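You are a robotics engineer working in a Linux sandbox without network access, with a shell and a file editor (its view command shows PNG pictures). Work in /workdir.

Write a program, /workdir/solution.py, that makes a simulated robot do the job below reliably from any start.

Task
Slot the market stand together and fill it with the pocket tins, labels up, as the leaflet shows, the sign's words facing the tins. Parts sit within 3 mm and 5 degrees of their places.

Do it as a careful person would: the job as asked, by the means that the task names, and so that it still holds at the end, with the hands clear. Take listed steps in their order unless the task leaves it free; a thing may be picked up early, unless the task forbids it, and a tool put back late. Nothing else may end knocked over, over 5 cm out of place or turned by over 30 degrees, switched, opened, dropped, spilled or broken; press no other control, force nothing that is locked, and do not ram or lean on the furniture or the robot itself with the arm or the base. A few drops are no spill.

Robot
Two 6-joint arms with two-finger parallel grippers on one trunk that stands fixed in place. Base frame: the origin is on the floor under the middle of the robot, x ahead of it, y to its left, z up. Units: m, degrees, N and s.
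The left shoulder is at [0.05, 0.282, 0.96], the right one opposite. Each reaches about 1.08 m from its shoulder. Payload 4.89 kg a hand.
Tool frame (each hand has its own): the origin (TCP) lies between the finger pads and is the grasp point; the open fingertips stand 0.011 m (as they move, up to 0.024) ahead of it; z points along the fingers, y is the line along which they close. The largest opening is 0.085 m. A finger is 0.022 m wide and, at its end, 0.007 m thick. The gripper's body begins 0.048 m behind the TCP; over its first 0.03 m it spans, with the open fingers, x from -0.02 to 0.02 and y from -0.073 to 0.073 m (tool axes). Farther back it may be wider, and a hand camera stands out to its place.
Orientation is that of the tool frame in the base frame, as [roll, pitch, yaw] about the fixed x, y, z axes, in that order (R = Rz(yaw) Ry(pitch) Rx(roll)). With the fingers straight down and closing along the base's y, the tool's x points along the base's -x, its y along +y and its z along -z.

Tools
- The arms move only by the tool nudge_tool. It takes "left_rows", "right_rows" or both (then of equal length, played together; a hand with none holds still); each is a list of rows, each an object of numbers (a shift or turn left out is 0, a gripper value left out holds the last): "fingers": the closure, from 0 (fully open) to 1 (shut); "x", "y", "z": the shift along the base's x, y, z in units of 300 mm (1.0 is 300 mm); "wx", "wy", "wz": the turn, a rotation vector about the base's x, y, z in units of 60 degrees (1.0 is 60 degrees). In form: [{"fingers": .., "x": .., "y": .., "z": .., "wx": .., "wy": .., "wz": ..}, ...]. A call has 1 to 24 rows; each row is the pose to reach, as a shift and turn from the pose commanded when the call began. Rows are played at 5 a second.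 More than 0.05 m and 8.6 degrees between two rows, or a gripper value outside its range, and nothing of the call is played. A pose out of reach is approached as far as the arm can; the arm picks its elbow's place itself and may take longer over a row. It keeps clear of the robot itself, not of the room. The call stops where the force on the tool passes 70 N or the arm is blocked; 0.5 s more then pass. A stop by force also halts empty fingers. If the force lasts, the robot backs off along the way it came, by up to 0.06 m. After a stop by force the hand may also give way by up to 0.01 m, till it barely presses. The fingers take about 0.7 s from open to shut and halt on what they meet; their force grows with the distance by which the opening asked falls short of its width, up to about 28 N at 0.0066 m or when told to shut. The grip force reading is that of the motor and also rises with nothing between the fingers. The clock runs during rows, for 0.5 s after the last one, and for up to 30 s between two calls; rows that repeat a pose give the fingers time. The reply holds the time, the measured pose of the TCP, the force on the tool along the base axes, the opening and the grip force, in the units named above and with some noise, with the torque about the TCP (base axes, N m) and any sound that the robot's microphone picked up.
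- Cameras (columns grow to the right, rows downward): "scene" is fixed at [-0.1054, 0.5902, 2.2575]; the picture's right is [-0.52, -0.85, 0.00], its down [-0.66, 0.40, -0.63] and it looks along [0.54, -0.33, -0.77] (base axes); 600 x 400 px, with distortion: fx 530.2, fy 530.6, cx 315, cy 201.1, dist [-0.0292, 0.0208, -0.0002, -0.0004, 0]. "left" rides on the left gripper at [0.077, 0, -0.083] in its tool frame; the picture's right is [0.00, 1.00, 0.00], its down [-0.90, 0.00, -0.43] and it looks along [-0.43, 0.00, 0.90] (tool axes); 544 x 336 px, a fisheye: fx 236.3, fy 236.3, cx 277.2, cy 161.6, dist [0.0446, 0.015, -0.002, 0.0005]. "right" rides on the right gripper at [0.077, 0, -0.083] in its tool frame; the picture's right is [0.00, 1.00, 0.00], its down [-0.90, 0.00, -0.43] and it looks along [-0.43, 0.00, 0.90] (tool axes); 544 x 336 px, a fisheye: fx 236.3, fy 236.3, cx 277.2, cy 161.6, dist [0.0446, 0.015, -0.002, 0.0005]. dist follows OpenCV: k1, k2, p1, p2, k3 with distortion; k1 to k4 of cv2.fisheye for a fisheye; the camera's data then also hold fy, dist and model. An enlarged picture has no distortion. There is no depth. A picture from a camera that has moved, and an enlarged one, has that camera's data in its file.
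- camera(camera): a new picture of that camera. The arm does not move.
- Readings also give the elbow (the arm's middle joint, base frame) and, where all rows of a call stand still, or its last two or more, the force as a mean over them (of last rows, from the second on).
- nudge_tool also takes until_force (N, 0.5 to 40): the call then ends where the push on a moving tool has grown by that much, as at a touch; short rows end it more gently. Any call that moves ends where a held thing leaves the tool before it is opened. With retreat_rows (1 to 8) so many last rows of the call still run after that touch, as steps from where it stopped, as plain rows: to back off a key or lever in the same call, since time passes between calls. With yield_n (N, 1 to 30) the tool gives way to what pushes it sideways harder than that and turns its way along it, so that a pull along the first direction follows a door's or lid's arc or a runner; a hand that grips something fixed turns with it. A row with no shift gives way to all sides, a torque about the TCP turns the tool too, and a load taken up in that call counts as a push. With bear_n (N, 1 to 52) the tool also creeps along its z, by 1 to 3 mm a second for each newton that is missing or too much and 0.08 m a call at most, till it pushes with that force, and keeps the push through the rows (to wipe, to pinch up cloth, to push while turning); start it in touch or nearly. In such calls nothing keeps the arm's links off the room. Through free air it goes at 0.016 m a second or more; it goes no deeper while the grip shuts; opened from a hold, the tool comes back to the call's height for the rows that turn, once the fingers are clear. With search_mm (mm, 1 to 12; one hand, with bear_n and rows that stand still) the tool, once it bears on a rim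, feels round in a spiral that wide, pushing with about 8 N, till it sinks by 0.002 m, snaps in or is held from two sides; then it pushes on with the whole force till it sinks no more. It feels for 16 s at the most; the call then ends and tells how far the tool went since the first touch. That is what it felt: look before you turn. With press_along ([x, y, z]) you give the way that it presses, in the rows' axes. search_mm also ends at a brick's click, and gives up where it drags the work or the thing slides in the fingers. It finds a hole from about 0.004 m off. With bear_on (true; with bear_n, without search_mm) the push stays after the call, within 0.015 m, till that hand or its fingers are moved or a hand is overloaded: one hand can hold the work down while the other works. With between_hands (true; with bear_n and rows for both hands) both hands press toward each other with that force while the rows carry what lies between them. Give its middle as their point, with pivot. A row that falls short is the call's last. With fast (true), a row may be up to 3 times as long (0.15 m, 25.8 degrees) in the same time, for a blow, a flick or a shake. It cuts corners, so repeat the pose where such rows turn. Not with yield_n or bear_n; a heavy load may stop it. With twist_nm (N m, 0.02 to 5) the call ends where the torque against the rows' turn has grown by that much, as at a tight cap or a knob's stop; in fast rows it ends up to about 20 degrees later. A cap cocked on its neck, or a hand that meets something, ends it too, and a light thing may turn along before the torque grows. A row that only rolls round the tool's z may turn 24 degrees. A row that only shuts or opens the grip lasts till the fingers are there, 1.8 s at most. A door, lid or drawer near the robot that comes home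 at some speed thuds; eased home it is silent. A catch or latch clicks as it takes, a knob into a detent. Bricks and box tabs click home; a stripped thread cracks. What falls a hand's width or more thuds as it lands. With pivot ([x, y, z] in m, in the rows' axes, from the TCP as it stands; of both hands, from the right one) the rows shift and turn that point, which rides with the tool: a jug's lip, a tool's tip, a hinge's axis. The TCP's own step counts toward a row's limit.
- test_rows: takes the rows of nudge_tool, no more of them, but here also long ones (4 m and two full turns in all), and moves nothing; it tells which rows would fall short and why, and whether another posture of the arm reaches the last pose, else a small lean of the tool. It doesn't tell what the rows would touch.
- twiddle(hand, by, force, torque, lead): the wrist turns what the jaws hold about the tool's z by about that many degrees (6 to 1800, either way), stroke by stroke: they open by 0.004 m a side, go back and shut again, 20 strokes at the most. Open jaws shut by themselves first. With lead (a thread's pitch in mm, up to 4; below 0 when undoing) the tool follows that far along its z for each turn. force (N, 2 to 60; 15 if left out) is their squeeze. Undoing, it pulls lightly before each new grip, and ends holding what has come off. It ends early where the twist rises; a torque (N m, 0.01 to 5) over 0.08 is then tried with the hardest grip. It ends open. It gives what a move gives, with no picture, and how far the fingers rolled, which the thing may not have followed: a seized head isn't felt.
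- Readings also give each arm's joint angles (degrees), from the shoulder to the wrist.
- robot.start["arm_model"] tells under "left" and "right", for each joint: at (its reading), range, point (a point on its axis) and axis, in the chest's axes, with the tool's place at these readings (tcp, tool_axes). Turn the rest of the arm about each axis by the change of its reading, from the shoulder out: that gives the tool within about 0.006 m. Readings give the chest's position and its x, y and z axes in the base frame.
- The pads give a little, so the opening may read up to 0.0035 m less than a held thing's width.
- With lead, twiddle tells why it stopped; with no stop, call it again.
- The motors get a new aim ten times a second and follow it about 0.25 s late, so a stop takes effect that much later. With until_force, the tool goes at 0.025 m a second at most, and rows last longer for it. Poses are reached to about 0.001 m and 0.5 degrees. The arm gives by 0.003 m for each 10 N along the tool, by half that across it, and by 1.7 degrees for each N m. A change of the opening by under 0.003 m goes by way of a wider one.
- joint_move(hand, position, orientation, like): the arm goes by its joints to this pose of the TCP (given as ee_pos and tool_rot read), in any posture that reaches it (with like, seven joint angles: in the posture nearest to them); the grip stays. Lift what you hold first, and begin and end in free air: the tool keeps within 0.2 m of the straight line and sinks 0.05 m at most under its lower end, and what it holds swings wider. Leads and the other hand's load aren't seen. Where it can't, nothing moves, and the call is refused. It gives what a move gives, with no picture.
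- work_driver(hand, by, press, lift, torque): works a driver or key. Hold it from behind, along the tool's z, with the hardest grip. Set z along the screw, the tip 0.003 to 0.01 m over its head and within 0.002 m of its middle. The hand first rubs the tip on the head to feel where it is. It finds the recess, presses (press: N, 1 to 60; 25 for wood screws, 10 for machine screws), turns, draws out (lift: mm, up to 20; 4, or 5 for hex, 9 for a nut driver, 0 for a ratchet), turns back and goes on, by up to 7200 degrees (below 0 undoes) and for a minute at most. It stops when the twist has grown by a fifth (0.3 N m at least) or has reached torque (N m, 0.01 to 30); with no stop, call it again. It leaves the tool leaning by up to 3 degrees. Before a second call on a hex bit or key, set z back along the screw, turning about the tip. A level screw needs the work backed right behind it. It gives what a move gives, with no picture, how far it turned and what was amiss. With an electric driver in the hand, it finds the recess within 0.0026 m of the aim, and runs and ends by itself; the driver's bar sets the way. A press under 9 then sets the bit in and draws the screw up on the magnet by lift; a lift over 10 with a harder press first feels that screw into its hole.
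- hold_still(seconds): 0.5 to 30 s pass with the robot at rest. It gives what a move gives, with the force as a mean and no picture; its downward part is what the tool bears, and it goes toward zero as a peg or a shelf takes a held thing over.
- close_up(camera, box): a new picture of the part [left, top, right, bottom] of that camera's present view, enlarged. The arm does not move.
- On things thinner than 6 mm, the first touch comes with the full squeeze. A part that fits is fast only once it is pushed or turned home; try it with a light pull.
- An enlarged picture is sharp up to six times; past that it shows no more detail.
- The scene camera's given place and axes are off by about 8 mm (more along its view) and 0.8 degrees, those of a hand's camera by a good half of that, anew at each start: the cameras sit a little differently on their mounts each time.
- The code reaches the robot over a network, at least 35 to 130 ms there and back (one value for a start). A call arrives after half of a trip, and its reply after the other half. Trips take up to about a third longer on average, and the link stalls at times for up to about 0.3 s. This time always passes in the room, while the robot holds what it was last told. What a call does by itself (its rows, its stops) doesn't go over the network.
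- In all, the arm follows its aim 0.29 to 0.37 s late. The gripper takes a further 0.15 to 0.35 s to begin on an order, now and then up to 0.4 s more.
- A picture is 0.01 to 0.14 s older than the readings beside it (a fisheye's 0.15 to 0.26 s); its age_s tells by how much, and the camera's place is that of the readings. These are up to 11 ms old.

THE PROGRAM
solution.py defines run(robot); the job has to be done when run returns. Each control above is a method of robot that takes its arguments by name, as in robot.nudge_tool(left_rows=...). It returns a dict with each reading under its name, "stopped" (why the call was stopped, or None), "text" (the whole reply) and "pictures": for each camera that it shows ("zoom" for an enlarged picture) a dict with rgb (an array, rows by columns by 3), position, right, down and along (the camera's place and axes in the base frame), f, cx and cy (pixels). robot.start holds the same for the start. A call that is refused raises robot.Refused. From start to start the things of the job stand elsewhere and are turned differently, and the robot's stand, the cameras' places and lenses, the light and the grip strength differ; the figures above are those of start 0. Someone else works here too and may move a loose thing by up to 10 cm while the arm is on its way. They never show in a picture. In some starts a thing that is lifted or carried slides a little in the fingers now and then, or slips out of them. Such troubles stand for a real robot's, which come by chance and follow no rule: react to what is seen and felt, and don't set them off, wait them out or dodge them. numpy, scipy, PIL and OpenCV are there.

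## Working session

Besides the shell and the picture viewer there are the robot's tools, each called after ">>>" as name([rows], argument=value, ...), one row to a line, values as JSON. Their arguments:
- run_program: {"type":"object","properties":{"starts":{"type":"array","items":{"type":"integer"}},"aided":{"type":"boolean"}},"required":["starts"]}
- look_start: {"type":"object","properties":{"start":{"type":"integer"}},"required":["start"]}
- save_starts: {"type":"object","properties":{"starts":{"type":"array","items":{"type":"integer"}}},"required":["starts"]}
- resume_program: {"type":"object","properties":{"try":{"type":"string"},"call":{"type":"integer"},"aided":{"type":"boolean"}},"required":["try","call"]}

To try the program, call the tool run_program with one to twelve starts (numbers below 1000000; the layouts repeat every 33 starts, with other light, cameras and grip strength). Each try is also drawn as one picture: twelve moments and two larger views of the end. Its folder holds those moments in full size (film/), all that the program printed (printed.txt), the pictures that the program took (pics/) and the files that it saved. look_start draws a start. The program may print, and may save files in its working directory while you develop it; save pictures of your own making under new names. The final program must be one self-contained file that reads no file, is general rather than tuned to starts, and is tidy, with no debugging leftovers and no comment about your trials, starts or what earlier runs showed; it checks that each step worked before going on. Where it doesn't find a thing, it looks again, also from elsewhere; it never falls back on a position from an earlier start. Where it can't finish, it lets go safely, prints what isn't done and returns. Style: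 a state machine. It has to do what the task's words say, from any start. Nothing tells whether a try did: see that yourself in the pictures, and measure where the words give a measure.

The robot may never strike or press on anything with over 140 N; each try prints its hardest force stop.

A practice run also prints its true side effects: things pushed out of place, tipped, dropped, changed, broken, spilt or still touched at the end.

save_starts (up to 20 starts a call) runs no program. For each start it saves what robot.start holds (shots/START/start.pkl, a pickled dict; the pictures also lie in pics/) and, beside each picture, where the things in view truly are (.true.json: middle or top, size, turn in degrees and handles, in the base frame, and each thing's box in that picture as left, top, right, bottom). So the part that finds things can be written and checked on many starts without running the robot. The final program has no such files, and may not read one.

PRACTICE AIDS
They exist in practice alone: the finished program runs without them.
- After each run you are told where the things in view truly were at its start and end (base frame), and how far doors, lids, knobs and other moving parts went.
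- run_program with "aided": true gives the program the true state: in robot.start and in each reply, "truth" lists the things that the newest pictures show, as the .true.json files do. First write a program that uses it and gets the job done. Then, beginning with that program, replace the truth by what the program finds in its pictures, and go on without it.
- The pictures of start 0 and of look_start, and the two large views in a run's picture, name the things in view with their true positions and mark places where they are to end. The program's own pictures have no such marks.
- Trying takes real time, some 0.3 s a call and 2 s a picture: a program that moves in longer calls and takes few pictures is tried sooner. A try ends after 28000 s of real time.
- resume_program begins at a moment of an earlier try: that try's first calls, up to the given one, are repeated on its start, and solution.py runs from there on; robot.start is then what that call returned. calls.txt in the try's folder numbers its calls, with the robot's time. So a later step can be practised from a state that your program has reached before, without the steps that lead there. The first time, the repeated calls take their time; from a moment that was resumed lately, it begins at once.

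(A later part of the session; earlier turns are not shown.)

```bash
cd /workdir && cat src/d_world.py
```

```text
# ---------------------------------------------------------------- what stands on the desk

LEAFLET = Solid(boxes_mm((195, 560, -300, 250, -22, 40), (210, 560, -300, 250, -22, 270)))
ROOM = [Solid(boxes_mm((-240, 560, -610, 620, -60, -22))),  # the desk
        Solid(boxes_mm((-900, 560, -700, -602, -60, 900))),  # the wall beside it
        Solid(boxes_mm((-900, 560, 582, 900, -60, 142), (-900, 560, 700, 900, 142, 260),
                       (-220, 120, 700, 1000, 142, 540))),  # the counter on its other side, and what stands on it
        LEAFLET]
UNSEEN = Solid(boxes_mm((-240, 200, -610, 620, -22, 140)))
LOW_THINGS = Solid(boxes_mm((-240, 200, -610, 620, -22, 8)))
RACK = boxes_mm((-78, -52, -14, 14, 0, 13), (52, 78, -14, 14, 0, 13))
FIXTURES = {  # what a part comes on, in the part's frame
    SIDE: (RACK, boxes_mm((-140, 132, -71, 211, -9, 0))),
    SIGN: (RACK, boxes_mm((-136, 136, -19, 263, -9, 0))),
    SHELF: (boxes_mm((-64, -51, -45, 45, -8, 0), (51, 64, -45, 45, -8, 0)),)}
SPOTS = [(-0.03, -0.40), (-0.03, -0.20), (-0.10, 0.03), (0.0, 0.28)]
MORE_SPOTS = [(0.04, -0.25), (-0.14, -0.25), (-0.14, -0.48), (0.08, -0.48), (-0.14, 0.0), (0.05, 0.0),
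              (-0.12, 0.22), (0.08, 0.22), (0.0, 0.42)]
SPINS = {SIDE: (0,), SHELF: (0, 180), SIGN: (0,), TIN: range(0, 360, 15)}  # turns that leave a thing the same
REST_Z = {SIDE: MAT_Z, SHELF: MAT_Z + 8 * MM, SIGN: MAT_Z}
FALLEN_ROLLS = {SIDE: range(-90, 91, 30), SIGN: range(-90, 91, 30), SHELF: (0, 180, -25, 25), TIN: (0, 45, 90, 135, 180)}


class Thing:
    def __init__(self, shape, pose, colour=None):
        self.shape, self.pose, self.colour, self.place = shape, pose, colour, None
        self.first_pose, self.astray = pose, False  # astray: it was lost and found again, and may lie anyhow
        self.failed = []  # the tool's poses of grasps that came to nothing

    @property
    def solid(self):
        return Solid(self.shape.boxes, self.pose)

    @property
    def middle(self):
        return carry(self.pose, self.shape.middle)

    def outline(self, margin=0.0):
        return carry(self.pose, corners_of(self.shape.boxes, margin))


class Place:
    """Where a thing belongs: on the plinth, or on what fills the places below it."""

    headroom = 3 * MM  # how far from its height a thing may be seen that sits here

    def __init__(self, name, shape, spot, depth, below=(), colour=None):
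        self.name, self.shape, self.spot, self.depth = name, shape, spot, depth
        self.below, self.colour, self.thing, self.tries = below, colour, None, 0

    @property
    def rise(self):
        """How much too high a thing lies that has not gone in."""
        return self.depth

    def home(self):
        points = [carry(place.thing.pose, self.spot) for place in self.below]
        if self.shape is TIN:
            return shift(*points[0])
        x, y, _ = points[1] - points[0]
        return shift(*np.mean(points, axis=0)) @ turn("z", np.degrees(np.arctan2(y, x)))

    def holds(self, pose):
        """Whether a thing at this pose sits here."""
        home = self.home()
        x, y, z = carry(pose, self.shape.middle) - carry(home, self.shape.middle)
        angle = min(gap_between(pose, home @ turn("z", spin))[1] for spin in SPINS[self.shape])
        straight = tilt_of(pose) < 4.5 if self.shape.round else angle < 2.5
        return np.hypot(x, y) < 4.5 * MM and abs(z) < self.headroom and straight

    def cradles(self, pose):
        """Whether a thing at this pose has only to be slid home."""
        return False

    def fill(self, thing):
        thing.pose, thing.place, self.thing = self.home(), self, thing

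    def empty(self):
        self.thing.place, self.thing = None, None


class Groove(Place):
    """A side's place in the plinth."""

    headroom = 5 * MM

    def __init__(self, name, y, ground):
        super().__init__(f"{name} side", SIDE, (GROOVE_X, y, -GROOVE_DEPTH), GROOVE_DEPTH, [ground])

    def home(self):
        return self.below[0].thing.pose @ shift(*self.spot)


class Forks(Place):
    """The sign's place: the slots in the sides' posts. Its own notches then drop over the slots' floors."""

    rise = NOTCH

    def __init__(self, sides):
        super().__init__("sign", SIGN, (FORK_X, 0, SIGN_SEAT), FORK_TOP - SIGN_SEAT, sides)

    def notches(self, pose):
        """How far the notches of a sign at this pose are from where they belong: along it, across it and up."""
        points = np.array([(-GROOVE_Y, 0, 0), (GROOVE_Y, 0, 0)])
        return carry(inverse(self.home()) @ pose, points) - points

    def cradles(self, pose):
        return (np.abs(self.notches(pose)) < (12 * MM, 4 * MM, NOTCH + 4 * MM)).all()


class Rest(Place):
    """A spot at which a thing is set down for the time being."""

    def __init__(self, shape, pose):
        super().__init__("rest", shape, pose, 13 * MM if shape in (SIDE, SIGN) else 2 * MM)

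    def home(self):
        return self.spot


def places_on(plinth):
    """The places in the leaflet's order."""
    ground = Place("plinth", PLINTH, None, 0)
    ground.thing = plinth
    sides = [Groove("left", GROOVE_Y, ground), Groove("right", -GROOVE_Y, ground)]
    shelves = [Place(f"{name} shelf", SHELF, (x, 0, z), TAB_HEIGHT, sides)
               for name, (x, z) in zip(("lowest", "middle", "top"), TABS)]
    tins = [Place(f"{colour} tin {number}", TIN, (x, 0, POCKET_FLOOR), 11 * MM - POCKET_FLOOR, [shelf], colour)
            for colour, shelf in zip(ROW_COLOURS, shelves) for number, x in enumerate(POCKETS, 1)]
    return sides + shelves + tins + [Forks(sides)]


def salve_of(r, g, b):
    return "lavender" if b > g else "comfrey" if g > r else "calendula"


def label_of(pose, view, solids=()):
    """Which salve the label at this pose stands for; None if no printed label is seen there."""
    x, y = np.mgrid[-16:17:1.0, -16:17:1.0].reshape(2, -1)
    points = carry(pose, np.c_[x, y, np.full_like(x, 19)][np.hypot(x, y) < 16.5] * MM)
    points = points[view.shows(points, solids)]
    if len(points) < 300:
        return None
    colours = view.colours(points)
    r, g, b = np.median(colours, axis=0)
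    darkest = colours[:, np.argmin((r, g, b))]
    white = np.percentile(darkest, 96) - np.median(darkest)
    lettering = np.percentile(darkest - median_filter(darkest, 13), 90)
    log("label", pose[:3, 3] * 1e3, (r, g, b), "printed %.2f %.3f" % (white / max(r, g, b), lettering / max(r, g, b)), level=2)  #dev
    return salve_of(r, g, b) if white > 0.2 * max(r, g, b) and lettering > 0.04 * max(r, g, b) else None


def could_be(colour, pose, view, solids=()):
    """Whether the colours at this pose are those of such a tin: its label, its band, or its bare bottom."""
    sight = unit(carry(inverse(pose), view.camera[:3, 3]) - TIN.middle)
    if sight[2] > 0.5:
        return label_of(pose, view, solids) == colour
    around = np.arctan2(sight[1], sight[0]) + np.linspace(-0.8, 0.8, 15)
    radius, z = (12 * MM, 0) if sight[2] < -0.6 else (19.6 * MM, 5 * MM)
    points = carry(pose, np.c_[radius * np.cos(around), radius * np.sin(around), np.full_like(around, z)])
    rgb = np.median(view.colours(points), axis=0)
    vivid = np.ptp(rgb) / (rgb.max() + 1)
    log("tin colours", rgb, "%.2f" % sight[2], level=2)  #dev
    return vivid < 0.2 if sight[2] < -0.6 else vivid > 0.2 and salve_of(*rgb) == colour


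def faced(pose, view, solids=()):
    """The sign's pose, turned round if need be so that its lettered face, bordered in green, is where the view shows it."""
    x, z = np.mgrid[-110:111:2.0, 16:61:2.0].reshape(2, -1)
    eye = carry(inverse(pose), view.camera[:3, 3])
    points = carry(pose, np.c_[x, np.full_like(x, np.copysign(3, eye[1])), z] * MM)
    points = points[view.shows(points, solids)]
    if len(points) < 600 or abs(eye[1]) < 0.2 * np.linalg.norm(eye):
        return pose
    r, g, _ = view.colours(points).T
    log("sign face", np.sign(eye[1]), "%.2f" % np.mean(g > r), len(points))  #dev
    return pose if (np.mean(g > r) > 0.1) == (eye[1] < 0) else pose @ turn("z", 180)


class Desk:
    """The things that have been seen, and the fixtures that hold them."""

    def __init__(self):
        self.plinth = Thing(PLINTH, np.eye(4))
        self.anchor = self.plinth.pose  # where the plinth is; an arm at work may see it a little beside that
        self.things, self.lost, self.fixtures = [], [], []
        self.places, self.surveyed = places_on(self.plinth), False

    def solids(self, *without):
        return [thing.solid for thing in [self.plinth, *self.things] if thing not in without]

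    @property
    def stand(self):
        return [self.plinth] + [thing for thing in self.things if thing.place]

    def loose(self, shape, colour=None):
        return [t for t in self.things if t.shape is shape and not t.place and colour in (None, t.colour)]

    def lacks(self, shape, colour=None):
        """Whether fewer such things are known than there are places for them."""
        return (sum((thing.shape, thing.colour) == (shape, colour) for thing in self.things)
                < sum((place.shape, place.colour) == (shape, colour) for place in self.places))

    def missing(self):
        return {place.shape for place in self.places if self.lacks(place.shape, place.colour)}

    def move_stand(self, pose):
        """The plinth is at this pose, and what is on it has gone along."""
        self.plinth.pose = shift(*pose[:2, 3]) @ turn("z", heading_of(pose))
        for place in self.places:
            if place.thing:
                place.thing.pose = place.home()

    def is_free(self, shape, pose, *without):
        """Whether a thing could be at this pose without being inside a known one."""
        shrink = 7 * MM if shape.round else 3 * MM
        reach = np.ptp(shape.skin, axis=0) / 2
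        core = shape.middle + np.maximum(1 - shrink / reach, 0) * (shape.skin - shape.middle)
        apart = 0 if self.surveyed or shape.round else 8 * MM  # the parts come in racks, with room between them
        return clearance(carry(pose, core), [LEAFLET, *self.solids(*without)]) > apart

    def add(self, thing):
        if not self.surveyed:
            self.fixtures += [Solid(boxes, thing.pose) for boxes in FIXTURES.get(thing.shape, ())]
        for lost in self.lost:
            if (lost.shape, lost.colour) == (thing.shape, thing.colour):
                thing.first_pose, thing.failed, thing.astray = lost.first_pose, lost.failed, True
                self.lost.remove(lost)
                break
        self.things.append(thing)

    def lose(self, thing):
        self.things.remove(thing)
        if self.lacks(thing.shape, thing.colour):
            self.lost.append(thing)

    def ghosts(self):
        """Where lost parts may still stand: as last seen, or straight below."""
        return [Solid(grown(thing.shape.boxes, 8 * MM), shift(z=-drop) @ thing.pose)
                for thing in self.lost if thing.shape is not TIN
                for drop in (0, thing.outline()[:, 2].min() - MAT_Z)]

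    def refind(self, thing, view):
        """The best fit of a thing near where it was last seen."""
        guesses = [thing.pose]
        sigma, reach = ((6, 6, 6, 5, 5, 5), 8 * MM) if thing.astray else ((5, 5, 3, 1, 1, 3), 4 * MM)
        if thing.shape is TIN:
            sigma, reach, (*at, z) = (5, 5, 8, 15, 15, 0), 4 * MM, thing.pose[:3, 3]
            posture = thing.pose if tilt_of(thing.pose) > 30 else np.eye(4)
            for height in (z - 0.006, z + 0.006):
                guesses += scan(TIN, [placed(posture, height * UP)], [view], np.subtract(at, 0.014), np.add(at, 0.014), 2 * MM, 1)
        fits = [fit_pose(thing.shape, guess, [view], sigma, reach, self.solids(thing)) for guess in guesses]
        return max(fits, key=lambda fit: fit.count)

    def check_neighbours(self, thing, view):
        """Make sure of the tins that lie beside a thing, where the fingers have to go."""
        for tin in self.loose(TIN):
            if tin is not thing and clearance(carry(tin.pose, TIN.skin), [thing.solid], 0.05) < 0.05:
                fit = self.refind(tin, view)
                log("neighbour", ps(inverse(tin.pose) @ fit.pose), "%.2f" % fit.support, fit.count, level=2)  #dev
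                if fit.good(0.7, 35) and could_be(tin.colour, fit.pose, view):
                    tin.pose = fit.pose
        self.notice(TIN, view, thing.middle, 0.1)

    def fallen_guesses(self, lost, view, spot):
        shape, (x, y, _) = lost.shape, lost.pose[:3, 0]
        step, rise, count = (2.5 * MM, 0.035, 12) if shape.round else (5 * MM, 0.022, 4)
        low, high = np.maximum(spot[:2] - 0.16, (-0.25, -0.61)), np.minimum(spot[:2] + 0.16, (0.22, 0.6))
        near = [thing for thing in self.things if np.linalg.norm((thing.middle - spot)[:2]) < 0.2]
        top = max((thing.outline()[:, 2].max() for thing in near if thing.shape is not SIDE), default=0)
        heights = np.arange(DESK_Z + 6 * MM, max(min(top + 0.012, lost.middle[2]), 0.01), rise)
        for roll, height in itertools.product(FALLEN_ROLLS[shape], heights):
            headings = range(0, 360, 20 if roll % 180 else 360)
            if not shape.round:
                headings = np.degrees(np.arctan2(y, x)) + np.arange(-60, 61, 4)
            turns = [shape.resting(turn("xz", [roll, heading]), height) for heading in headings]
            yield from scan(shape, turns, [view], low, high, step, count)

    def notice_fallen(self, lost, view, spot):
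        """Add a lost thing if a view shows it near a spot, lying in whatever way and on whatever."""
        shape, solids = lost.shape, self.solids()
        pushed = () if shape.round else self.loose(TIN)  # a falling part may have knocked them aside
        sigma, reach = ((15, 15, 15, 12, 12, 0), 4 * MM) if shape.round else ((15, 15, 15, 12, 12, 12), 10 * MM)

        def plausible(pose):
            eye = view.camera[:3, 3]
            sight = unit(carry(pose, shape.middle) - eye)
            rounds = [thing.middle for thing in self.things if thing.shape.round]
            if tilt_of(pose) > 60:  # an empty pocket looks like a tin's bottom
                rounds += [carry(t.pose, (x, 0, POCKET_FLOOR)) for t in self.things if t.shape is SHELF for x in POCKETS]
            twin = any(np.linalg.norm(np.cross(middle - eye, sight)) < 0.016 for middle in rounds)
            sunk = carry(pose, shape.skin)[:, 2].min() < DESK_Z - 0.012
            return not sunk and not (twin and shape.round) and self.is_free(shape, pose, *pushed)

        def ranked(guesses):
            fits = [fit_pose(shape, guess, [view], sigma, reach, solids) for guess in guesses]
            return sorted((fit for fit in fits if plausible(fit.pose)), key=lambda fit: -fit.merit)

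        leans = [shift(*shape.middle) @ turn(axis, degrees) @ shift(*-shape.middle)
                 for axis, degrees in zip("xxxyy", (0, -10, 10, -10, 10))]
        for fit in ranked(fit.pose @ lean for fit in ranked(self.fallen_guesses(lost, view, spot))[:8] for lean in leans):
            log("fallen?", shape.name, ps(fit.pose), "%.2f" % fit.support, fit.count, level=2)  #dev
            if fit.good(0.7, 90) if not shape.round else fit.good(0.66, 30) and could_be(lost.colour, fit.pose, view, solids):
                log("found fallen", shape.name, ps(fit.pose), "%.2f" % fit.support, fit.count)  #dev
                self.add(Thing(shape, fit.pose, lost.colour))
                break

    def notice(self, shape, view, spot, radius):
        """Add the things of this shape that a view shows near a spot."""
        front = -0.24 if shape is TIN else -0.21
        low, high = np.maximum(spot[:2] - radius, (front, -0.6)), np.minimum(spot[:2] + radius, (0.2, 0.6))
        if shape is TIN:
            turns, sigma = [shift(z=z) for z in (DESK_Z, MAT_Z)], (5, 5, 4, 8, 8, 0)
            guesses = scan(shape, turns, [view], low, high, 2.5 * MM, 24)
            for base in self.stand if self.surveyed else ():
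                outline = base.outline(0.01)
                if base.shape in (PLINTH, SHELF) and (outline[:, :2].min(0) < high).all() and (outline[:, :2].max(0) > low).all():
                    turns = [shift(z=carry(base.pose, base.shape.skin)[:, 2].max() - depth) for depth in (0, 5 * MM)]
                    guesses += scan(shape, turns, [view], outline[:, :2].min(0), outline[:, :2].max(0), 2.5 * MM, 6)
        else:
            headings = range(-180, 180, 3) if self.surveyed else range(-12, 13, 3)
            turns, sigma = [shift(z=REST_Z[shape]) @ turn("z", a) for a in headings], (5, 5, 3, 0.5, 0.3, 3)
            guesses = scan(shape, turns, [view], low, high, 4 * MM, 8)
        for _ in range(2):
            fits = [fit_pose(shape, guess, [view], sigma, 4 * MM, self.solids()) for guess in guesses
                    if self.is_free(shape, guess)]
            known = len(self.things)
            for fit in sorted(fits, key=lambda fit: -fit.count):
                log("candidate", shape.name, ps(fit.pose), "%.2f" % fit.support, fit.count, level=2)  #dev
                if not (fit.good(0.62, 30) if shape is TIN else fit.good(0.68, 100)) or not self.is_free(shape, fit.pose):
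                    continue
                colour = label_of(fit.pose, view, self.solids()) if shape is TIN else None
                if colour or shape is not TIN:
                    self.add(Thing(shape, fit.pose, colour))
                    log("found", shape.name, colour or "", ps(fit.pose), "%.2f" % fit.support, fit.count)  #dev
            if len(self.things) == known or shape is TIN:
                break
```

```bash
cd /workdir && cat src/e_plan.py
```

```text
# ---------------------------------------------------------------- choosing a grasp

LIFT = 0.04
HOVER = 0.022  # how high over its place's mouth a thing is brought
PLAY = {SIDE: 0.018, SHELF: 0.012, SIGN: 0.02, TIN: 0.016}  # how much wider than the thing the hand opens
RELEASE_PLAY = 0.007
LEAN_COST = 2.0
LEANS = {SIDE: (0,), SHELF: (0, 2, 4, 6), SIGN: (0, 2, 4, 6, 7, 8, 9, 10, 12, 14), TIN: (0,)}


def back(tool, distance):
    return tool @ shift(z=-distance)


def standoff(shape, grip):
    """How far the hand has to draw back along its fingers to be clear of the thing."""
    x, _, z = carry(inverse(grip), shape.skin).T
    return max(0.05, 0.04 - z[np.abs(x) < 0.022].min())


def open_width(shape, grip):
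    return min(shape.width(grip) + PLAY[shape], FULL_OPENING)


def pinch(x, heading, tilt, width, height):
    """A grip from above on something that lies flat, with the lowest corner of the fingertips at this height."""
    lean = np.radians(abs(tilt))
    return shift(x * MM, 0, (height + 11 * np.sin(lean)) * MM) @ hand_pose(heading, tilt) @ shift(z=-fingertip(width * MM))


def fallen_options(shape):
    """Ways to pick up a thing that has fallen over, from which it has to be passed to the other hand."""
    for heading, tilt, face in itertools.product((0, 180), (0, -12, 12, -25, 25), (1, -1)):
        cost, over = 0.3 * abs(tilt), turn("x", -90 * face)
        if shape is SIDE:
            yield cost, shift(0, -face * 4.5 * MM, 38.5 * MM) @ over @ pinch(-13, heading, tilt, 77, 1.2)
        elif shape is SIGN:
            for x in (0, -20, 20, -40, 40):
                yield cost + 0.1 * abs(x), shift(0, -face * 3 * MM, 31 * MM) @ over @ pinch(x, heading, tilt, 62, 1)
        elif shape is SHELF and face > 0 and heading == 0:
            for x in (-30, 30, -15, 15, 0):
                yield cost, shift(z=11 * MM) @ turn("x", 180) @ pinch(x, 0, tilt, 52, 1.5)
        elif shape is TIN and face > 0:
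            yield cost, shift(0, -20 * MM, 9.5 * MM) @ over @ pinch(0, heading, tilt, 19, 14)
            if heading == 0:
                yield cost, shift(z=19 * MM) @ turn("x", 180) @ pinch(0, 0, tilt, 40, 6)


def grip_options(shape):
    """Ways to hold a thing: what each costs, and the tool's pose in the thing's frame."""
    tip = fingertip(np.ptp(shape.spans[1]))
    for heading, tilt in itertools.product((0, 180), range(-65, 66, 5)):
        hand, sine, cosine = hand_pose(heading, tilt), abs(np.sin(np.radians(tilt))), np.cos(np.radians(tilt))
        if shape is TIN and heading == 0 and abs(tilt) <= 45:
            edge = np.clip(0.2 * tilt, -6, 6) * MM
            for cost, height in ((0, 7 * MM), (3, 11 * MM)):
                height += (11 * MM - abs(edge)) * sine
                yield cost + 0.1 * abs(tilt - 10), shift(z=height) @ hand @ shift(-edge, 0, -tip)
        elif shape is SIDE and abs(tilt) <= 45:
            for x, z in itertools.product((25, 45), (58, 64, 70, 82)):
                yield 0.1 * abs(tilt - 15) + 0.25 * (z - 58) + 0.5 * (x - 25), shift(x * MM, 0, z * MM) @ hand
        elif shape is SHELF and heading == 0 and abs(tilt) <= 55:
            for x in (0, -15, 15, -30, 30):
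                yield 0.1 * (abs(tilt) + abs(x)), shift(x * MM, 0, tip * cosine + 11 * MM * sine - 4 * MM) @ hand
                if abs(tilt) <= 25:  # for a shelf that has no room under it
                    yield 8 + 0.1 * (abs(tilt) + abs(x)), pinch(x, 0, tilt, 52, 1.5)
        elif shape is SIGN:
            for x, z in itertools.product(range(-100, 101, 20), (30, 38, 46, 52, 58)):
                yield 0.06 * (abs(tilt) + abs(x)) + 0.2 * (z - 30), shift(x * MM, 0, z * MM) @ hand


@functools.lru_cache(maxsize=None)
def grips(shape, options=grip_options):
    """The grips in which only the pads touch the thing, cheapest first."""
    clear = [(cost, grip) for cost, grip in options(shape) if clearance(
        carry(grip, bare_hand(min(shape.width(grip) + 0.012, FULL_OPENING))), [Solid(shape.boxes)]) > 3 * MM]
    return sorted(clear, key=lambda option: option[0])


def centred(shape, grip, pad_offset):
    """A grip once the fingers have shut: they centre the thing, and close along one of its axes."""
    if shape.round and shape.closing_axis(grip) != 2:
        grip = turn("z", -heading_of(grip)) @ grip
    axis = shape.closing_axis(grip)
    line, closing = np.eye(3)[axis], grip[:3, 1] * np.sign(grip[axis, 1])
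    position = grip[:3, 3] + line * (shape.spans[axis].mean() - grip[axis, 3])
    return placed(twist(np.r_[0, 0, 0, np.cross(closing, line)]) @ grip, position) @ shift(y=-pad_offset)


def find_in_hand(shape, grip, views, solids, pads_known):
    """The fit of a held thing, which may have slid down or swivelled between the pads; the holding hand's view is first."""
    tool, sigma = views[0].tool, (3, 0.5, 3, 0.3, 4, 0.3)
    tools = [tool @ shift(y=y * MM) for y in ((0,) if pads_known else range(-3, 4))]
    fit = max((fit_pose(shape, at @ inverse(grip), views, sigma, 1.2 * MM, solids) for at in tools), key=lambda fit: fit.count)
    if fit.support > 0.78:
        return fit
    drop, fits = 0.01 + 0.3 * np.ptp(shape.skin[:, 2]), []
    for at, swivels in itertools.product(tools[1::2] or tools, np.arange(-32.5, 33, 2.5).reshape(9, 3)):
        turns = [at @ turn("y", swivel) @ inverse(grip) for swivel in swivels]
        for guess in scan(shape, turns, views[-1:], (-0.01, -drop), (0.01, 0.008), 1.5 * MM, 2, fit.pose[:3, [0, 2]].T):
            guess = fit_pose(shape, guess, views[-1:], sigma, 2.5 * MM, solids).pose
            fits.append(fit_pose(shape, guess, views, sigma, 1.2 * MM, solids))
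    other = max(fits, key=lambda fit: fit.merit, default=fit)
    return other if other.support > fit.support + 0.1 and other.count > fit.count else fit


def leaning(place, lean):
    """A place's pose, tipped toward the robot about the line at which the thing enters."""
    home = place.home()
    pivot = home[:3, 3] + (place.depth - 5 * MM if place.shape is SIGN else 5 * MM) * UP
    return shift(*pivot) @ turn("y", -lean) @ shift(*-pivot) @ home


def strain(arm, poses, opening, solids, margin=0.8 * MM):
    """What it costs the arm to pass these poses, the first being the one at work; infinite if it can't."""
    if any(arm.posture(pose, 150)[0] < SPARE_REACH + 2 * MM for pose in poses):
        return np.inf
    rooms = []
    for pose in poses:
        rooms.append(arm.room(pose, bare_hand(opening), solids))
        if rooms[-1][1] < margin:
            return np.inf
    spares, frees = np.array(rooms).T
    twisted = abs(wrap(heading_of(poses[0]) - arm.bearing(poses[0][:3, 3])))
    tight = max(0, 0.006 - frees[1:].min()) + max(0, 0.8 * MM - frees[0])
    return 120 * max(0, 0.04 - spares.min()) + 1500 * tight + 30 * (0.03 - frees[-1]) + 0.01 * twisted


def best_pick(arm, thing, grip, solids):
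    """The cost and the tool's pose of the best way to take a thing with this grip."""
    options, clear = [], standoff(thing.shape, grip)
    for spin in SPINS[thing.shape]:
        tool = thing.pose @ turn("z", spin) @ grip
        poses = [tool, back(tool, 0.008), back(tool, 0.025), back(tool, clear), shift(z=LIFT) @ tool]
        gaps = [gap_between(tool, failed) for failed in thing.failed]
        repeats = sum(distance < 0.015 and angle < 20 for distance, angle in gaps)
        options.append((8 * repeats + strain(arm, poses, open_width(thing.shape, grip), solids), tool))
    return min(options, key=lambda option: option[0])


def best_put(arm, place, grip, solids, margin=0.8 * MM):
    """The cost and the thing's pose of the best way to fill a place with this grip."""
    best, clear = (np.inf, place.home()), standoff(place.shape, grip)
    for lean, spin in itertools.product(LEANS[place.shape], SPINS[place.shape]):
        if LEAN_COST * lean < best[0]:
            seat = leaning(place, lean) @ turn("z", spin)
            tool = seat @ grip
            poses = [tool, back(tool, 0.008), seat @ shift(z=place.depth + HOVER) @ grip, back(tool, clear)]
            cost = LEAN_COST * lean + strain(arm, poses, place.shape.width(grip) + RELEASE_PLAY, solids, margin)
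            best = min(best, (cost, seat), key=lambda option: option[0])
    return best


def plan_grasp(arm, thing, place, solids, limit=np.inf):
    """The cost and the tool's pose of the best grasp for bringing a thing to a place, if any costs under the limit."""
    best = None
    for cost, grip in grips(thing.shape):
        if cost < limit:
            more, tool = best_pick(arm, thing, grip, solids)
            cost += more
        if cost < limit:
            cost += best_put(arm, place, grip, solids)[0]
        if cost < limit:
            limit, best = cost, tool
    return limit, best


def takes(taker, place, held, solids):
    """The grips, with their costs, that keep clear of the hand that holds the thing and can put it in its place."""
    shape = place.shape
    hand = [Solid(hand_boxes(open_width(shape, held)), back(held, way)) for way in (0, 0.025)]
    for cost, grip in grips(shape):
        bulk = bare_hand(open_width(shape, grip))
        free = [take for take in (turn("z", spin) @ grip for spin in SPINS[shape])
                if all(clearance(carry(back(take, way), bulk), hand) > 6 * MM for way in (0, 0.025, 0.05))]
        more = best_put(taker, place, grip, solids)[0] if free else np.inf
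        yield from ((cost + more, take) for take in free[::max(1, len(free) // 2)] if more < np.inf)


def meetings(giver, taker, place, held, solids):
    """Ways to pass a thing to the hand that will place it, best first: cost, the thing's pose and the taker's grip."""
    shape, options = place.shape, []
    choice = [(cost, take, back(take, standoff(shape, take)))
              for cost, take in itertools.islice(takes(taker, place, held, solids), 10)]
    leans = [(0, 0), *itertools.product(range(0, 360, 30), (25, 50, 75, 95))]
    for lean, roll, x, z in itertools.product(leans, range(0, 360, 30), (0.72, 0.6), (0.2, 0.28)):
        tool = inverse(giver.desk) @ placed(hand_pose(*lean) @ turn("z", roll), (x, 0, giver.desk[2, 3] + z))
        pose = tool @ inverse(held)
        for cost, take, waiting in choice if giver.posture(tool, 150)[0] > 0.02 else ():
            if all(taker.posture(pose @ grip, 150)[0] > 0.02 for grip in (take, waiting)):
                rising = 2 + tool[2, 2] + (pose @ take)[2, 2]
                options.append((cost + 20 * (0.5 + z - x) + 4 * rising, pose, take, waiting))  # low over the desk is safest
    for cost, pose, take, waiting in sorted(options, key=lambda option: option[0]):
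        links = Solid(cubes(giver.posture(pose @ held)[1], LINK_RADIUS + 0.02))
        hand, bulk = Solid(hand_boxes(FULL_OPENING), pose @ held), bare_hand(FULL_OPENING)
        if (giver.room(pose @ held, loaded_hand(shape, held), solids)[1] > 0.025
                and all(taker.room(pose @ grip, bulk, [*solids, links, giver.berth])[1] > 0.015
                        and clearance(taker.posture(pose @ grip)[1], [hand], 0.1) > LINK_RADIUS + 0.02
                        for grip in (take, waiting))):
            yield cost, pose, take


def plan_rescue(giver, taker, thing, place, solids):
    """The cost and the tool's pose of the best grasp on a fallen thing from which it can be passed on."""
    picks = [(cost + more, tool, grip) for cost, grip in grips(thing.shape, fallen_options)
             for more, tool in [best_pick(giver, thing, grip, solids)] if more < np.inf]
    for cost, tool, grip in sorted(picks, key=lambda pick: pick[0])[:6]:
        for more, _, _ in meetings(giver, taker, place, grip, solids):
            return cost + more, tool
    return np.inf, None


def best_push(arm, sign, end, solids):
    """The cost and the tool's pose of the best way to touch an end of the sign with the edge of the shut fingers."""
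    options = []
    for inward, lean, tilt in itertools.product((1, -1), range(-45, 46, 15), (20, 0)):
        hand = turn("x", lean) @ hand_pose(90 + 90 * end * inward, inward * tilt)
        tool = sign.pose @ shift(end * 114 * MM, 0, 42 * MM) @ hand @ shift(inward * 11 * MM, 0, -fingertip(0))
        pushed, beside = (shift(*end * way * sign.pose[:3, 0]) @ tool for way in (-0.012, 0.012))
        cost = strain(arm, [shift(z=-8 * MM) @ pushed, beside, back(beside, 0.05)], 0, solids)
        options.append((cost + 0.03 * abs(lean) - 0.1 * tilt, tool))
    return min(options, key=lambda option: option[0])


def drags(arms, shelf, place, solids):
    """Ways to pull a shelf to where it can be grasped, with shut fingers in a pocket: the arm, the tool's pose, the shift."""
    ways = [shelf.pose[:3, :2] @ (x, y) for x, y in itertools.product((0, -0.03, 0.03), (-0.02, 0.02, -0.04, 0.04, 0))]
    for way in sorted(filter(np.any, ways), key=np.linalg.norm):
        moved = Thing(SHELF, shift(*way) @ shelf.pose)
        if clearance(carry(shift(z=2 * MM) @ moved.pose, SHELF.skin), solids) < 0:
            continue
        if all(plan_grasp(arm, moved, place, solids)[1] is None for arm in arms):
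            continue
        way = way + 0.01 * unit(way)  # the fingers first cross the pocket
        for tilt, heading, arm in itertools.product((0, 15, 30), range(0, 360, 45), arms):
            tool = shelf.pose @ pinch(0, heading, tilt, 0, POCKET_FLOOR / MM + 1)
            if strain(arm, [tool, shift(*way) @ tool, back(tool, 0.05)], 0, solids, 3 * MM) < np.inf:
                yield arm, tool, way


def next_aim(misses, slack):
    """The sideways offset at which a thing most likely goes in, given those at which it did not."""
    cell = 0.2 * MM
    grid = np.stack(np.meshgrid(*[np.arange(-15, 16) * cell] * 2, indexing="ij"), -1)
    belief = (1 + np.sum((grid / (0.7 * MM + 0.6 * np.array(slack))) ** 2, 2)) ** -3.0
    for miss in misses:
        belief *= 1 - 0.8 * np.exp(-np.sum(((grid - miss) / slack) ** 4, 2))
    spread = np.hypot(0.6 * np.array(slack), 0.3 * MM) / cell
    chance = cv2.GaussianBlur(belief, (0, 0), spread[1], sigmaY=spread[0], borderType=cv2.BORDER_CONSTANT)
    return grid[np.unravel_index(chance.argmax(), chance.shape)]
```

```bash
cd /workdir && sed -n 1,340p src/f_job.py
```

```text
# ---------------------------------------------------------------- the job

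SLACK = {SIDE: (0.7 * MM, 2 * MM), SHELF: (2 * MM, 2 * MM), TIN: (1.5 * MM, 1.5 * MM), SIGN: (30 * MM, 1.2 * MM)}
PECKS = 3  # tries to get a thing in between two looks at it
ASIDE = 3.5 * MM  # how far along from its notches the sign is first stood in the forks
MOST_TRIES, MOST_HALTS = 10, 12


class State(enum.Enum):
    FIND_PLINTH = enum.auto()
    CALIBRATE = enum.auto()
    SURVEY = enum.auto()
    CHOOSE = enum.auto()
    SEARCH = enum.auto()
    DRAG = enum.auto()
    INSPECT = enum.auto()
    APPROACH = enum.auto()
    GRASP = enum.auto()
    OFFER = enum.auto()
    TAKE_OVER = enum.auto()
    CARRY = enum.auto()
    ALIGN = enum.auto()
    SEAT = enum.auto()
    RELEASE = enum.auto()
    SLIDE = enum.auto()
    VERIFY = enum.auto()
    RECOVER = enum.auto()
    REVIEW = enum.auto()
    FINISH = enum.auto()
    DONE = enum.auto()


class Job:
    def __init__(self, robot):
        self.robot = robot
        self.arms = [Arm(robot, name) for name in ("left", "right")]
        self.desk = Desk()
        self.state = State.FIND_PLINTH
        self.arm = self.place = self.thing = None  # who takes what where
        self.grip = None  # the tool's pose in the thing's frame
        self.origin = self.seat_pose = None  # the thing's pose where it was taken, and relative to its place's home
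        self.take = None  # the other hand's grip, where the thing has to change hands
        self.sighting = self.halted = None
        self.holding, self.misses, self.doubted, self.looks, self.halts = False, [], [], 0, 0

    def step(self):
        try:
            self.state = getattr(self, self.state.name.lower())()
        except Halted as halt:
            log("HALTED", halt)  #dev
            if self.state in (State.APPROACH, State.GRASP):
                self.thing.failed.append(self.thing.pose @ self.grip)
            self.halted, self.state = halt.arm, State.RECOVER
        except self.robot.Refused as refusal:
            print("Refused:", refusal)
            self.state = State.DONE if self.state is State.FINISH else State.RECOVER

    # Getting about.

    def other(self, arm):
        return self.arms[1 - self.arms.index(arm)]

    def nearest_arms(self, point):
        return sorted(self.arms, key=lambda arm: np.linalg.norm(carry(arm.desk, point) - arm.base))

    def carries(self, arm):
        return self.holding and arm is self.arm

    def bulk(self, arm, opening=FULL_OPENING):
        return loaded_hand(self.thing.shape, self.grip) if self.carries(arm) else bare_hand(opening)

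    def fixed(self, *without):
        """What is in the way of either arm."""
        without += (self.thing,) if self.holding else ()
        solids = [*ROOM, *self.desk.fixtures, *self.desk.ghosts(), *self.desk.solids(*without)]
        return solids if self.desk.surveyed else solids + [UNSEEN]

    def obstacles(self, arm):
        other = self.other(arm)
        return self.fixed() + other.solids + ([self.thing.solid, other.berth] if self.carries(other) else [])

    def travel(self, arm, goal, opening=FULL_OPENING):
        """Go to a pose if there is a clear way; an empty hand may first have to draw back."""
        bulk, solids = self.bulk(arm, min(opening, arm.opening)), self.obstacles(arm) + [LOW_THINGS]
        corners = arm.route(arm.target, goal, bulk, solids)
        if self.carries(arm):
            if corners:
                arm.follow(corners, length=0.03)
            return bool(corners)
        drawn_back = back(arm.target, 0.06)
        if not corners and arm.room(drawn_back, bulk, solids)[1] > arm.room(arm.target, bulk, solids)[1]:
            corners = arm.route(drawn_back, goal, bulk, solids)
            corners = corners and [drawn_back, *corners]
        if corners:
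            arm.follow(corners, opening)
        return bool(corners)

    def park(self, arm):
        position = arm.base + (0.38, 0.6 * arm.offset, 0.14)
        goal = inverse(arm.desk) @ placed(hand_pose(0, 0), position)
        return gap_between(arm.pose, goal)[0] < 0.01 or self.travel(arm, goal)

    def view(self, arm, point, swing, tilt, distance, radius):
        """Look at the surroundings of a point, from a side given by swing; None if the arm can't get there."""
        if not self.carries(self.other(arm)):
            self.park(self.other(arm))
        poses = arm.vantages(point, arm.bearing(point) + swing, tilt, distance, self.bulk(arm), self.obstacles(arm))
        if not any(self.travel(arm, pose) for pose in itertools.islice(poses, 3)):
            return None
        axes = (arm.pose @ arm.eye)[:3, :2].T
        return arm.look(point + radius * np.vstack([axes, -axes]))

    # Finding the way round the desk.

    def sight_plinth(self, arm, swing, tilt, distance, slack, depths=(0,)):
        """A view of the plinth and its pose there, if it is within slack of where it is thought to be."""
        pose = self.desk.plinth.pose
        view = self.view(arm, pose[:3, 3], swing, tilt, distance, 0.165 + slack / 2)
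        if view is None:
            return None
        headings, at = np.arange(-5, 5.1, 2.5) if slack < 0.1 else np.arange(-45, 46, 3), pose[:2, 3]
        guesses = [guess for z in depths for guess in
                   scan(PLINTH, [shift(z=z) @ turn("z", heading_of(pose) + a) for a in headings], [view],
                        at - slack - 0.01, at + slack + 0.01, 4 * MM, 1)]
        solids = self.desk.solids(self.desk.plinth)
        fits = [fit_pose(PLINTH, guess, [view], (10, 10, 20, 1, 1, 3), 5 * MM, solids) for guess in guesses]
        fit = max(fits, key=lambda fit: fit.count, default=None)
        log(arm.name, "plinth", fit and (ps(fit.pose), round(fit.support, 2), fit.count))  #dev
        return (view, fit.pose) if fit and fit.good(0.6, 100) else None

    def follow_stand(self, arm):
        """Look for the plinth anew, in case it was moved; tells whether it was found."""
        for swing in (0, -40, 40):
            sighting = self.sight_plinth(arm, swing, 0, 0.42, 0.12)
            if sighting:
                self.desk.move_stand(sighting[1])
                self.desk.anchor = self.desk.plinth.pose
                return True
        return False

    def find_plinth(self):
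        pictures = list(self.robot.start["pictures"].values())
        for _ in range(3):
            for rough in spot_plinth(pictures):
                for arm in self.arms:
                    arm.desk = rough
                arm = self.nearest_arms(np.zeros(3))[0]
                sighting = self.sight_plinth(arm, 0, 0, 0.44, 0.072, np.arange(-0.072, 0.073, 0.012))
                if sighting:
                    for arm in self.arms:
                        arm.desk = rough @ placed(turn("z", heading_of(sighting[1])), sighting[1][:3, 3])
                    return State.CALIBRATE
            for arm in self.arms:
                self.park(arm)
            pictures = [self.robot.camera(camera=name)["pictures"][name] for name in ("scene", "left", "right")]
        return State.FINISH

    def calibrate(self):
        for arm in self.nearest_arms(np.zeros(3)):
            if arm.calibrated or np.linalg.norm(arm.desk[:2, 3] - arm.base[:2]) > 1.03:
                continue
            sightings = []
            for swing, tilt, distance in 2 * [(-55, 0, 0.32), (0, -18, 0.3), (55, 0, 0.32), (0, 22, 0.34),
                                              (-30, 15, 0.36), (30, 15, 0.36)]:
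                sighting = self.sight_plinth(arm, swing, tilt, distance, 0.024, np.arange(-0.024, 0.025, 0.012))
                if sighting and gap_between(sighting[1], self.desk.plinth.pose)[0] < 0.02:
                    sightings.append(sighting)
                elif self.follow_stand(arm):
                    sightings = []
                if len(sightings) >= 4:
                    arm.calibrate(sightings[-4:], self.desk.plinth.pose)
                if arm.calibrated:
                    break
            log(arm.name, "desk", ps(arm.desk))  #dev
            if arm.calibrated and not self.other(arm).calibrated:
                self.other(arm).desk = arm.desk
        return State.SURVEY if any(arm.calibrated for arm in self.arms) else State.FINISH

    def scout(self, spot, swing, distance=0.37):
        """Look down on a spot of the desk for the things that are missing."""
        point = np.array([*spot, MAT_Z])
        views = (self.view(arm, point, swing, -5, distance, 0.62 * distance)
                 for arm in self.nearest_arms(point) if arm.calibrated)
        view = next(filter(None, views), None)
        for shape in (SIDE, SIGN, SHELF, TIN):
            if view and shape in self.desk.missing():
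                self.desk.notice(shape, view, point, 0.26 if shape is TIN else 0.16)
        return view

    def survey(self):
        for spot in SPOTS[::-1] if self.arms[0].pose[0, 3] > self.arms[1].pose[0, 3] else SPOTS:
            self.scout(spot, 0)
        for spot in MORE_SPOTS:
            if self.desk.missing() - {TIN}:
                self.scout(spot, 0)
        self.desk.surveyed = True
        return State.CHOOSE

    def search(self):
        """Look for what is missing: first where it was last seen, then all over the desk."""
        wanted = self.place.shape, self.place.colour
        known = len(self.desk.loose(*wanted))
        lost = next((thing for thing in self.desk.lost[::-1] if (thing.shape, thing.colour) == wanted), None)
        swings = np.roll((-50, 0, 50), -self.place.tries)
        near = [(lost.middle[:2], swing) for swing in swings] if lost else []
        for spot, swing in near + [(spot, swings[0]) for spot in SPOTS + MORE_SPOTS]:
            view = self.scout(spot, swing, 0.33 if self.place.shape is TIN else 0.38)
            if view and lost in self.desk.lost and (lost.shape is TIN or np.linalg.norm(lost.middle[:2] - spot) < 0.2):
                self.desk.notice_fallen(lost, view, np.array([*spot, MAT_Z]))
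            if len(self.desk.loose(*wanted)) > known:
                break
        return State.CHOOSE

    def lose_track(self):
        self.desk.lose(self.thing)
        return State.SEARCH if self.thing in self.desk.lost else State.CHOOSE

    # Taking a thing.

    def plan(self, arm, thing, limit=np.inf):
        """The cost and the tool's pose of the best grasp, from which the thing may have to change hands."""
        cost, tool = plan_grasp(arm, thing, self.place, self.fixed(thing), limit)
        if tool is None and tilt_of(thing.pose) > 30 and self.other(arm).calibrated:
            cost, tool = plan_rescue(arm, self.other(arm), thing, self.place, self.fixed(thing))
            cost += 20
        return cost, tool

    def choose(self):
        self.desk.move_stand(self.desk.anchor)
        self.place = next((place for place in self.desk.places if not place.thing), None)
        if self.place is None:
            return State.REVIEW
        self.place.tries += 1
        if self.place.tries > MOST_TRIES:
            return State.FINISH
        best, last_arm = np.inf, self.arm
        for thing in self.desk.loose(self.place.shape, self.place.colour):
            if self.place.cradles(thing.pose):
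                self.thing = thing
                return State.SLIDE
            for arm in self.nearest_arms(thing.middle):
                reach = np.linalg.norm((carry(arm.desk, thing.middle) - arm.base)[:2])
                extra = 0.6 * (arm is not last_arm) + 12 * max(0, reach - 0.7)
                extra += 25 * (0.6 - abs(thing.pose[1, 3])) * (thing.shape is SHELF)
                extra -= 100 * thing.astray  # it may lie in the way of the others
                if arm.calibrated:
                    cost, tool = self.plan(arm, thing, best - extra)
                    if tool is not None and cost + extra < best:
                        best, self.arm, self.thing, self.grip = cost + extra, arm, thing, inverse(thing.pose) @ tool
        log(self.place.name, "cost %.1f" % best, best < np.inf and (self.arm.name, ps(self.thing.pose), ps(self.grip)))  #dev
        if best < np.inf:
            return State.INSPECT
        return State.DRAG if self.place.shape is SHELF else State.SEARCH

    def drag(self):
        """Pull a shelf into the open that lies too close to something else to be grasped."""
        arms = [arm for arm in self.arms if arm.calibrated]
        for shelf in self.desk.loose(SHELF):
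            for arm, tool, way in drags(arms, shelf, self.place, self.fixed(shelf)) if tilt_of(shelf.pose) < 20 else ():
                self.arm, self.thing = arm, shelf
                self.park(self.other(arm))
                if self.travel(arm, back(tool, 0.05), 0):
                    arm.feel(shift(z=-4 * MM) @ tool, 2.5, 0.003)
                    log("drag", arm.name, way * 1e3, ps(inverse(shelf.pose) @ arm.pose), arm.force)  #dev
                    arm.creep(shift(z=MM) @ arm.pose)
                    arm.feel(shift(*way) @ arm.target, 5, 0.004)
                    arm.follow([back(arm.target, 0.05)], length=0.015)
                    return self.lose_track()
        return State.SEARCH

    def inspect(self):
        """Look at the thing from one side, and settle on the grasp."""
        arm, thing = self.arm, self.thing
        facing = wrap(heading_of(thing.pose @ self.grip) - arm.bearing(thing.middle))
        swing = facing - np.copysign(45, facing)
        small = thing.shape is TIN
        view = self.view(arm, thing.middle, swing, 10, 0.19 if small else 0.28, 0.08 if small else 0.14)
        fit = view and self.desk.refind(thing, view)
        log("inspect", fit and (ps(fit.pose), round(fit.support, 2), fit.count))  #dev
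        if not fit or not fit.good() or (small and not could_be(thing.colour, fit.pose, view)):
            return self.lose_track()
        thing.pose, self.sighting = faced(fit.pose, view, self.desk.solids(thing)) if thing.shape is SIGN else fit.pose, view
        if self.place.holds(thing.pose):
            self.place.fill(thing)
            return State.CHOOSE
        self.desk.check_neighbours(thing, view)
        _, tool = self.plan(arm, thing)
        if tool is None:
            return State.CHOOSE
        self.grip = inverse(thing.pose) @ tool
        return State.APPROACH

    def approach(self):
        arm, thing = self.arm, self.thing
        waiting = back(thing.pose @ self.grip, standoff(thing.shape, self.grip))
        if not self.travel(arm, waiting, open_width(thing.shape, self.grip)):
            thing.failed.append(thing.pose @ self.grip)
            return State.CHOOSE
        view = arm.look(thing.outline(0.01))
        sigma, reach = ((3, 3, 3, 3, 3, 3), 5 * MM) if thing.astray else ((3, 3, 3, 1, 1, 2), 2 * MM)
        if thing.shape is TIN:
            sigma, reach = (3, 3, 3, 6, 6, 0), 2 * MM
        solids = self.desk.solids(thing)
        fit = fit_pose(thing.shape, thing.pose, [self.sighting, view], sigma, reach, solids)
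        log("approach", ps(fit.pose), np.round(fit.shares, 2) * 100, fit.count, ps(self.grip))  #dev
        if not fit.good() and not fit_pose(thing.shape, fit.pose, [view], np.array(sigma) / 3, 1.5 * MM, solids).good(0.7):
            return self.lose_track()
        thing.pose = fit.pose
        return State.GRASP

    def grasps_it(self):
        return abs(self.arm.opening - self.thing.shape.width(self.grip)) < 3.5 * MM

    def close_on(self, arm, pose, grip):
        """Feel the way to a grip on the thing at this pose, and shut; gives the grip that the hand then has, if any."""
        shape, pad_offset = self.thing.shape, arm.pad_offset or 0
        tool = pose @ grip @ shift(y=-pad_offset)
        arm.settle(back(tool, 0.03))
        stopped = arm.feel(tool, 6, 0.004)
        log("grasp", stopped, ps(inverse(tool) @ arm.pose), arm.force)  #dev
        miss = gap_between(arm.pose, tool)[0]
        if not stopped and miss > SETTLED:
            arm.settle(tool)
        if not stopped or miss < 3 * MM:
            arm.set_fingers(0)
            log("closed", arm.opening * 1e3, arm.read("grip_force"), arm.force)  #dev
            if abs(arm.opening - shape.width(grip)) < 3.5 * MM:
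                return centred(shape, inverse(pose) @ arm.pose, pad_offset)
        self.withdraw(arm, grip, PLAY[shape])
        return None

    def withdraw(self, arm, grip, play):
        self.holding &= arm is not self.arm
        arm.set_fingers(self.thing.shape.width(grip) + play)
        arm.follow([back(arm.target, standoff(self.thing.shape, grip))], length=0.015)

    def grasp(self):
        arm, thing = self.arm, self.thing
        grip = self.close_on(arm, thing.pose, self.grip)
        if grip is None:
```

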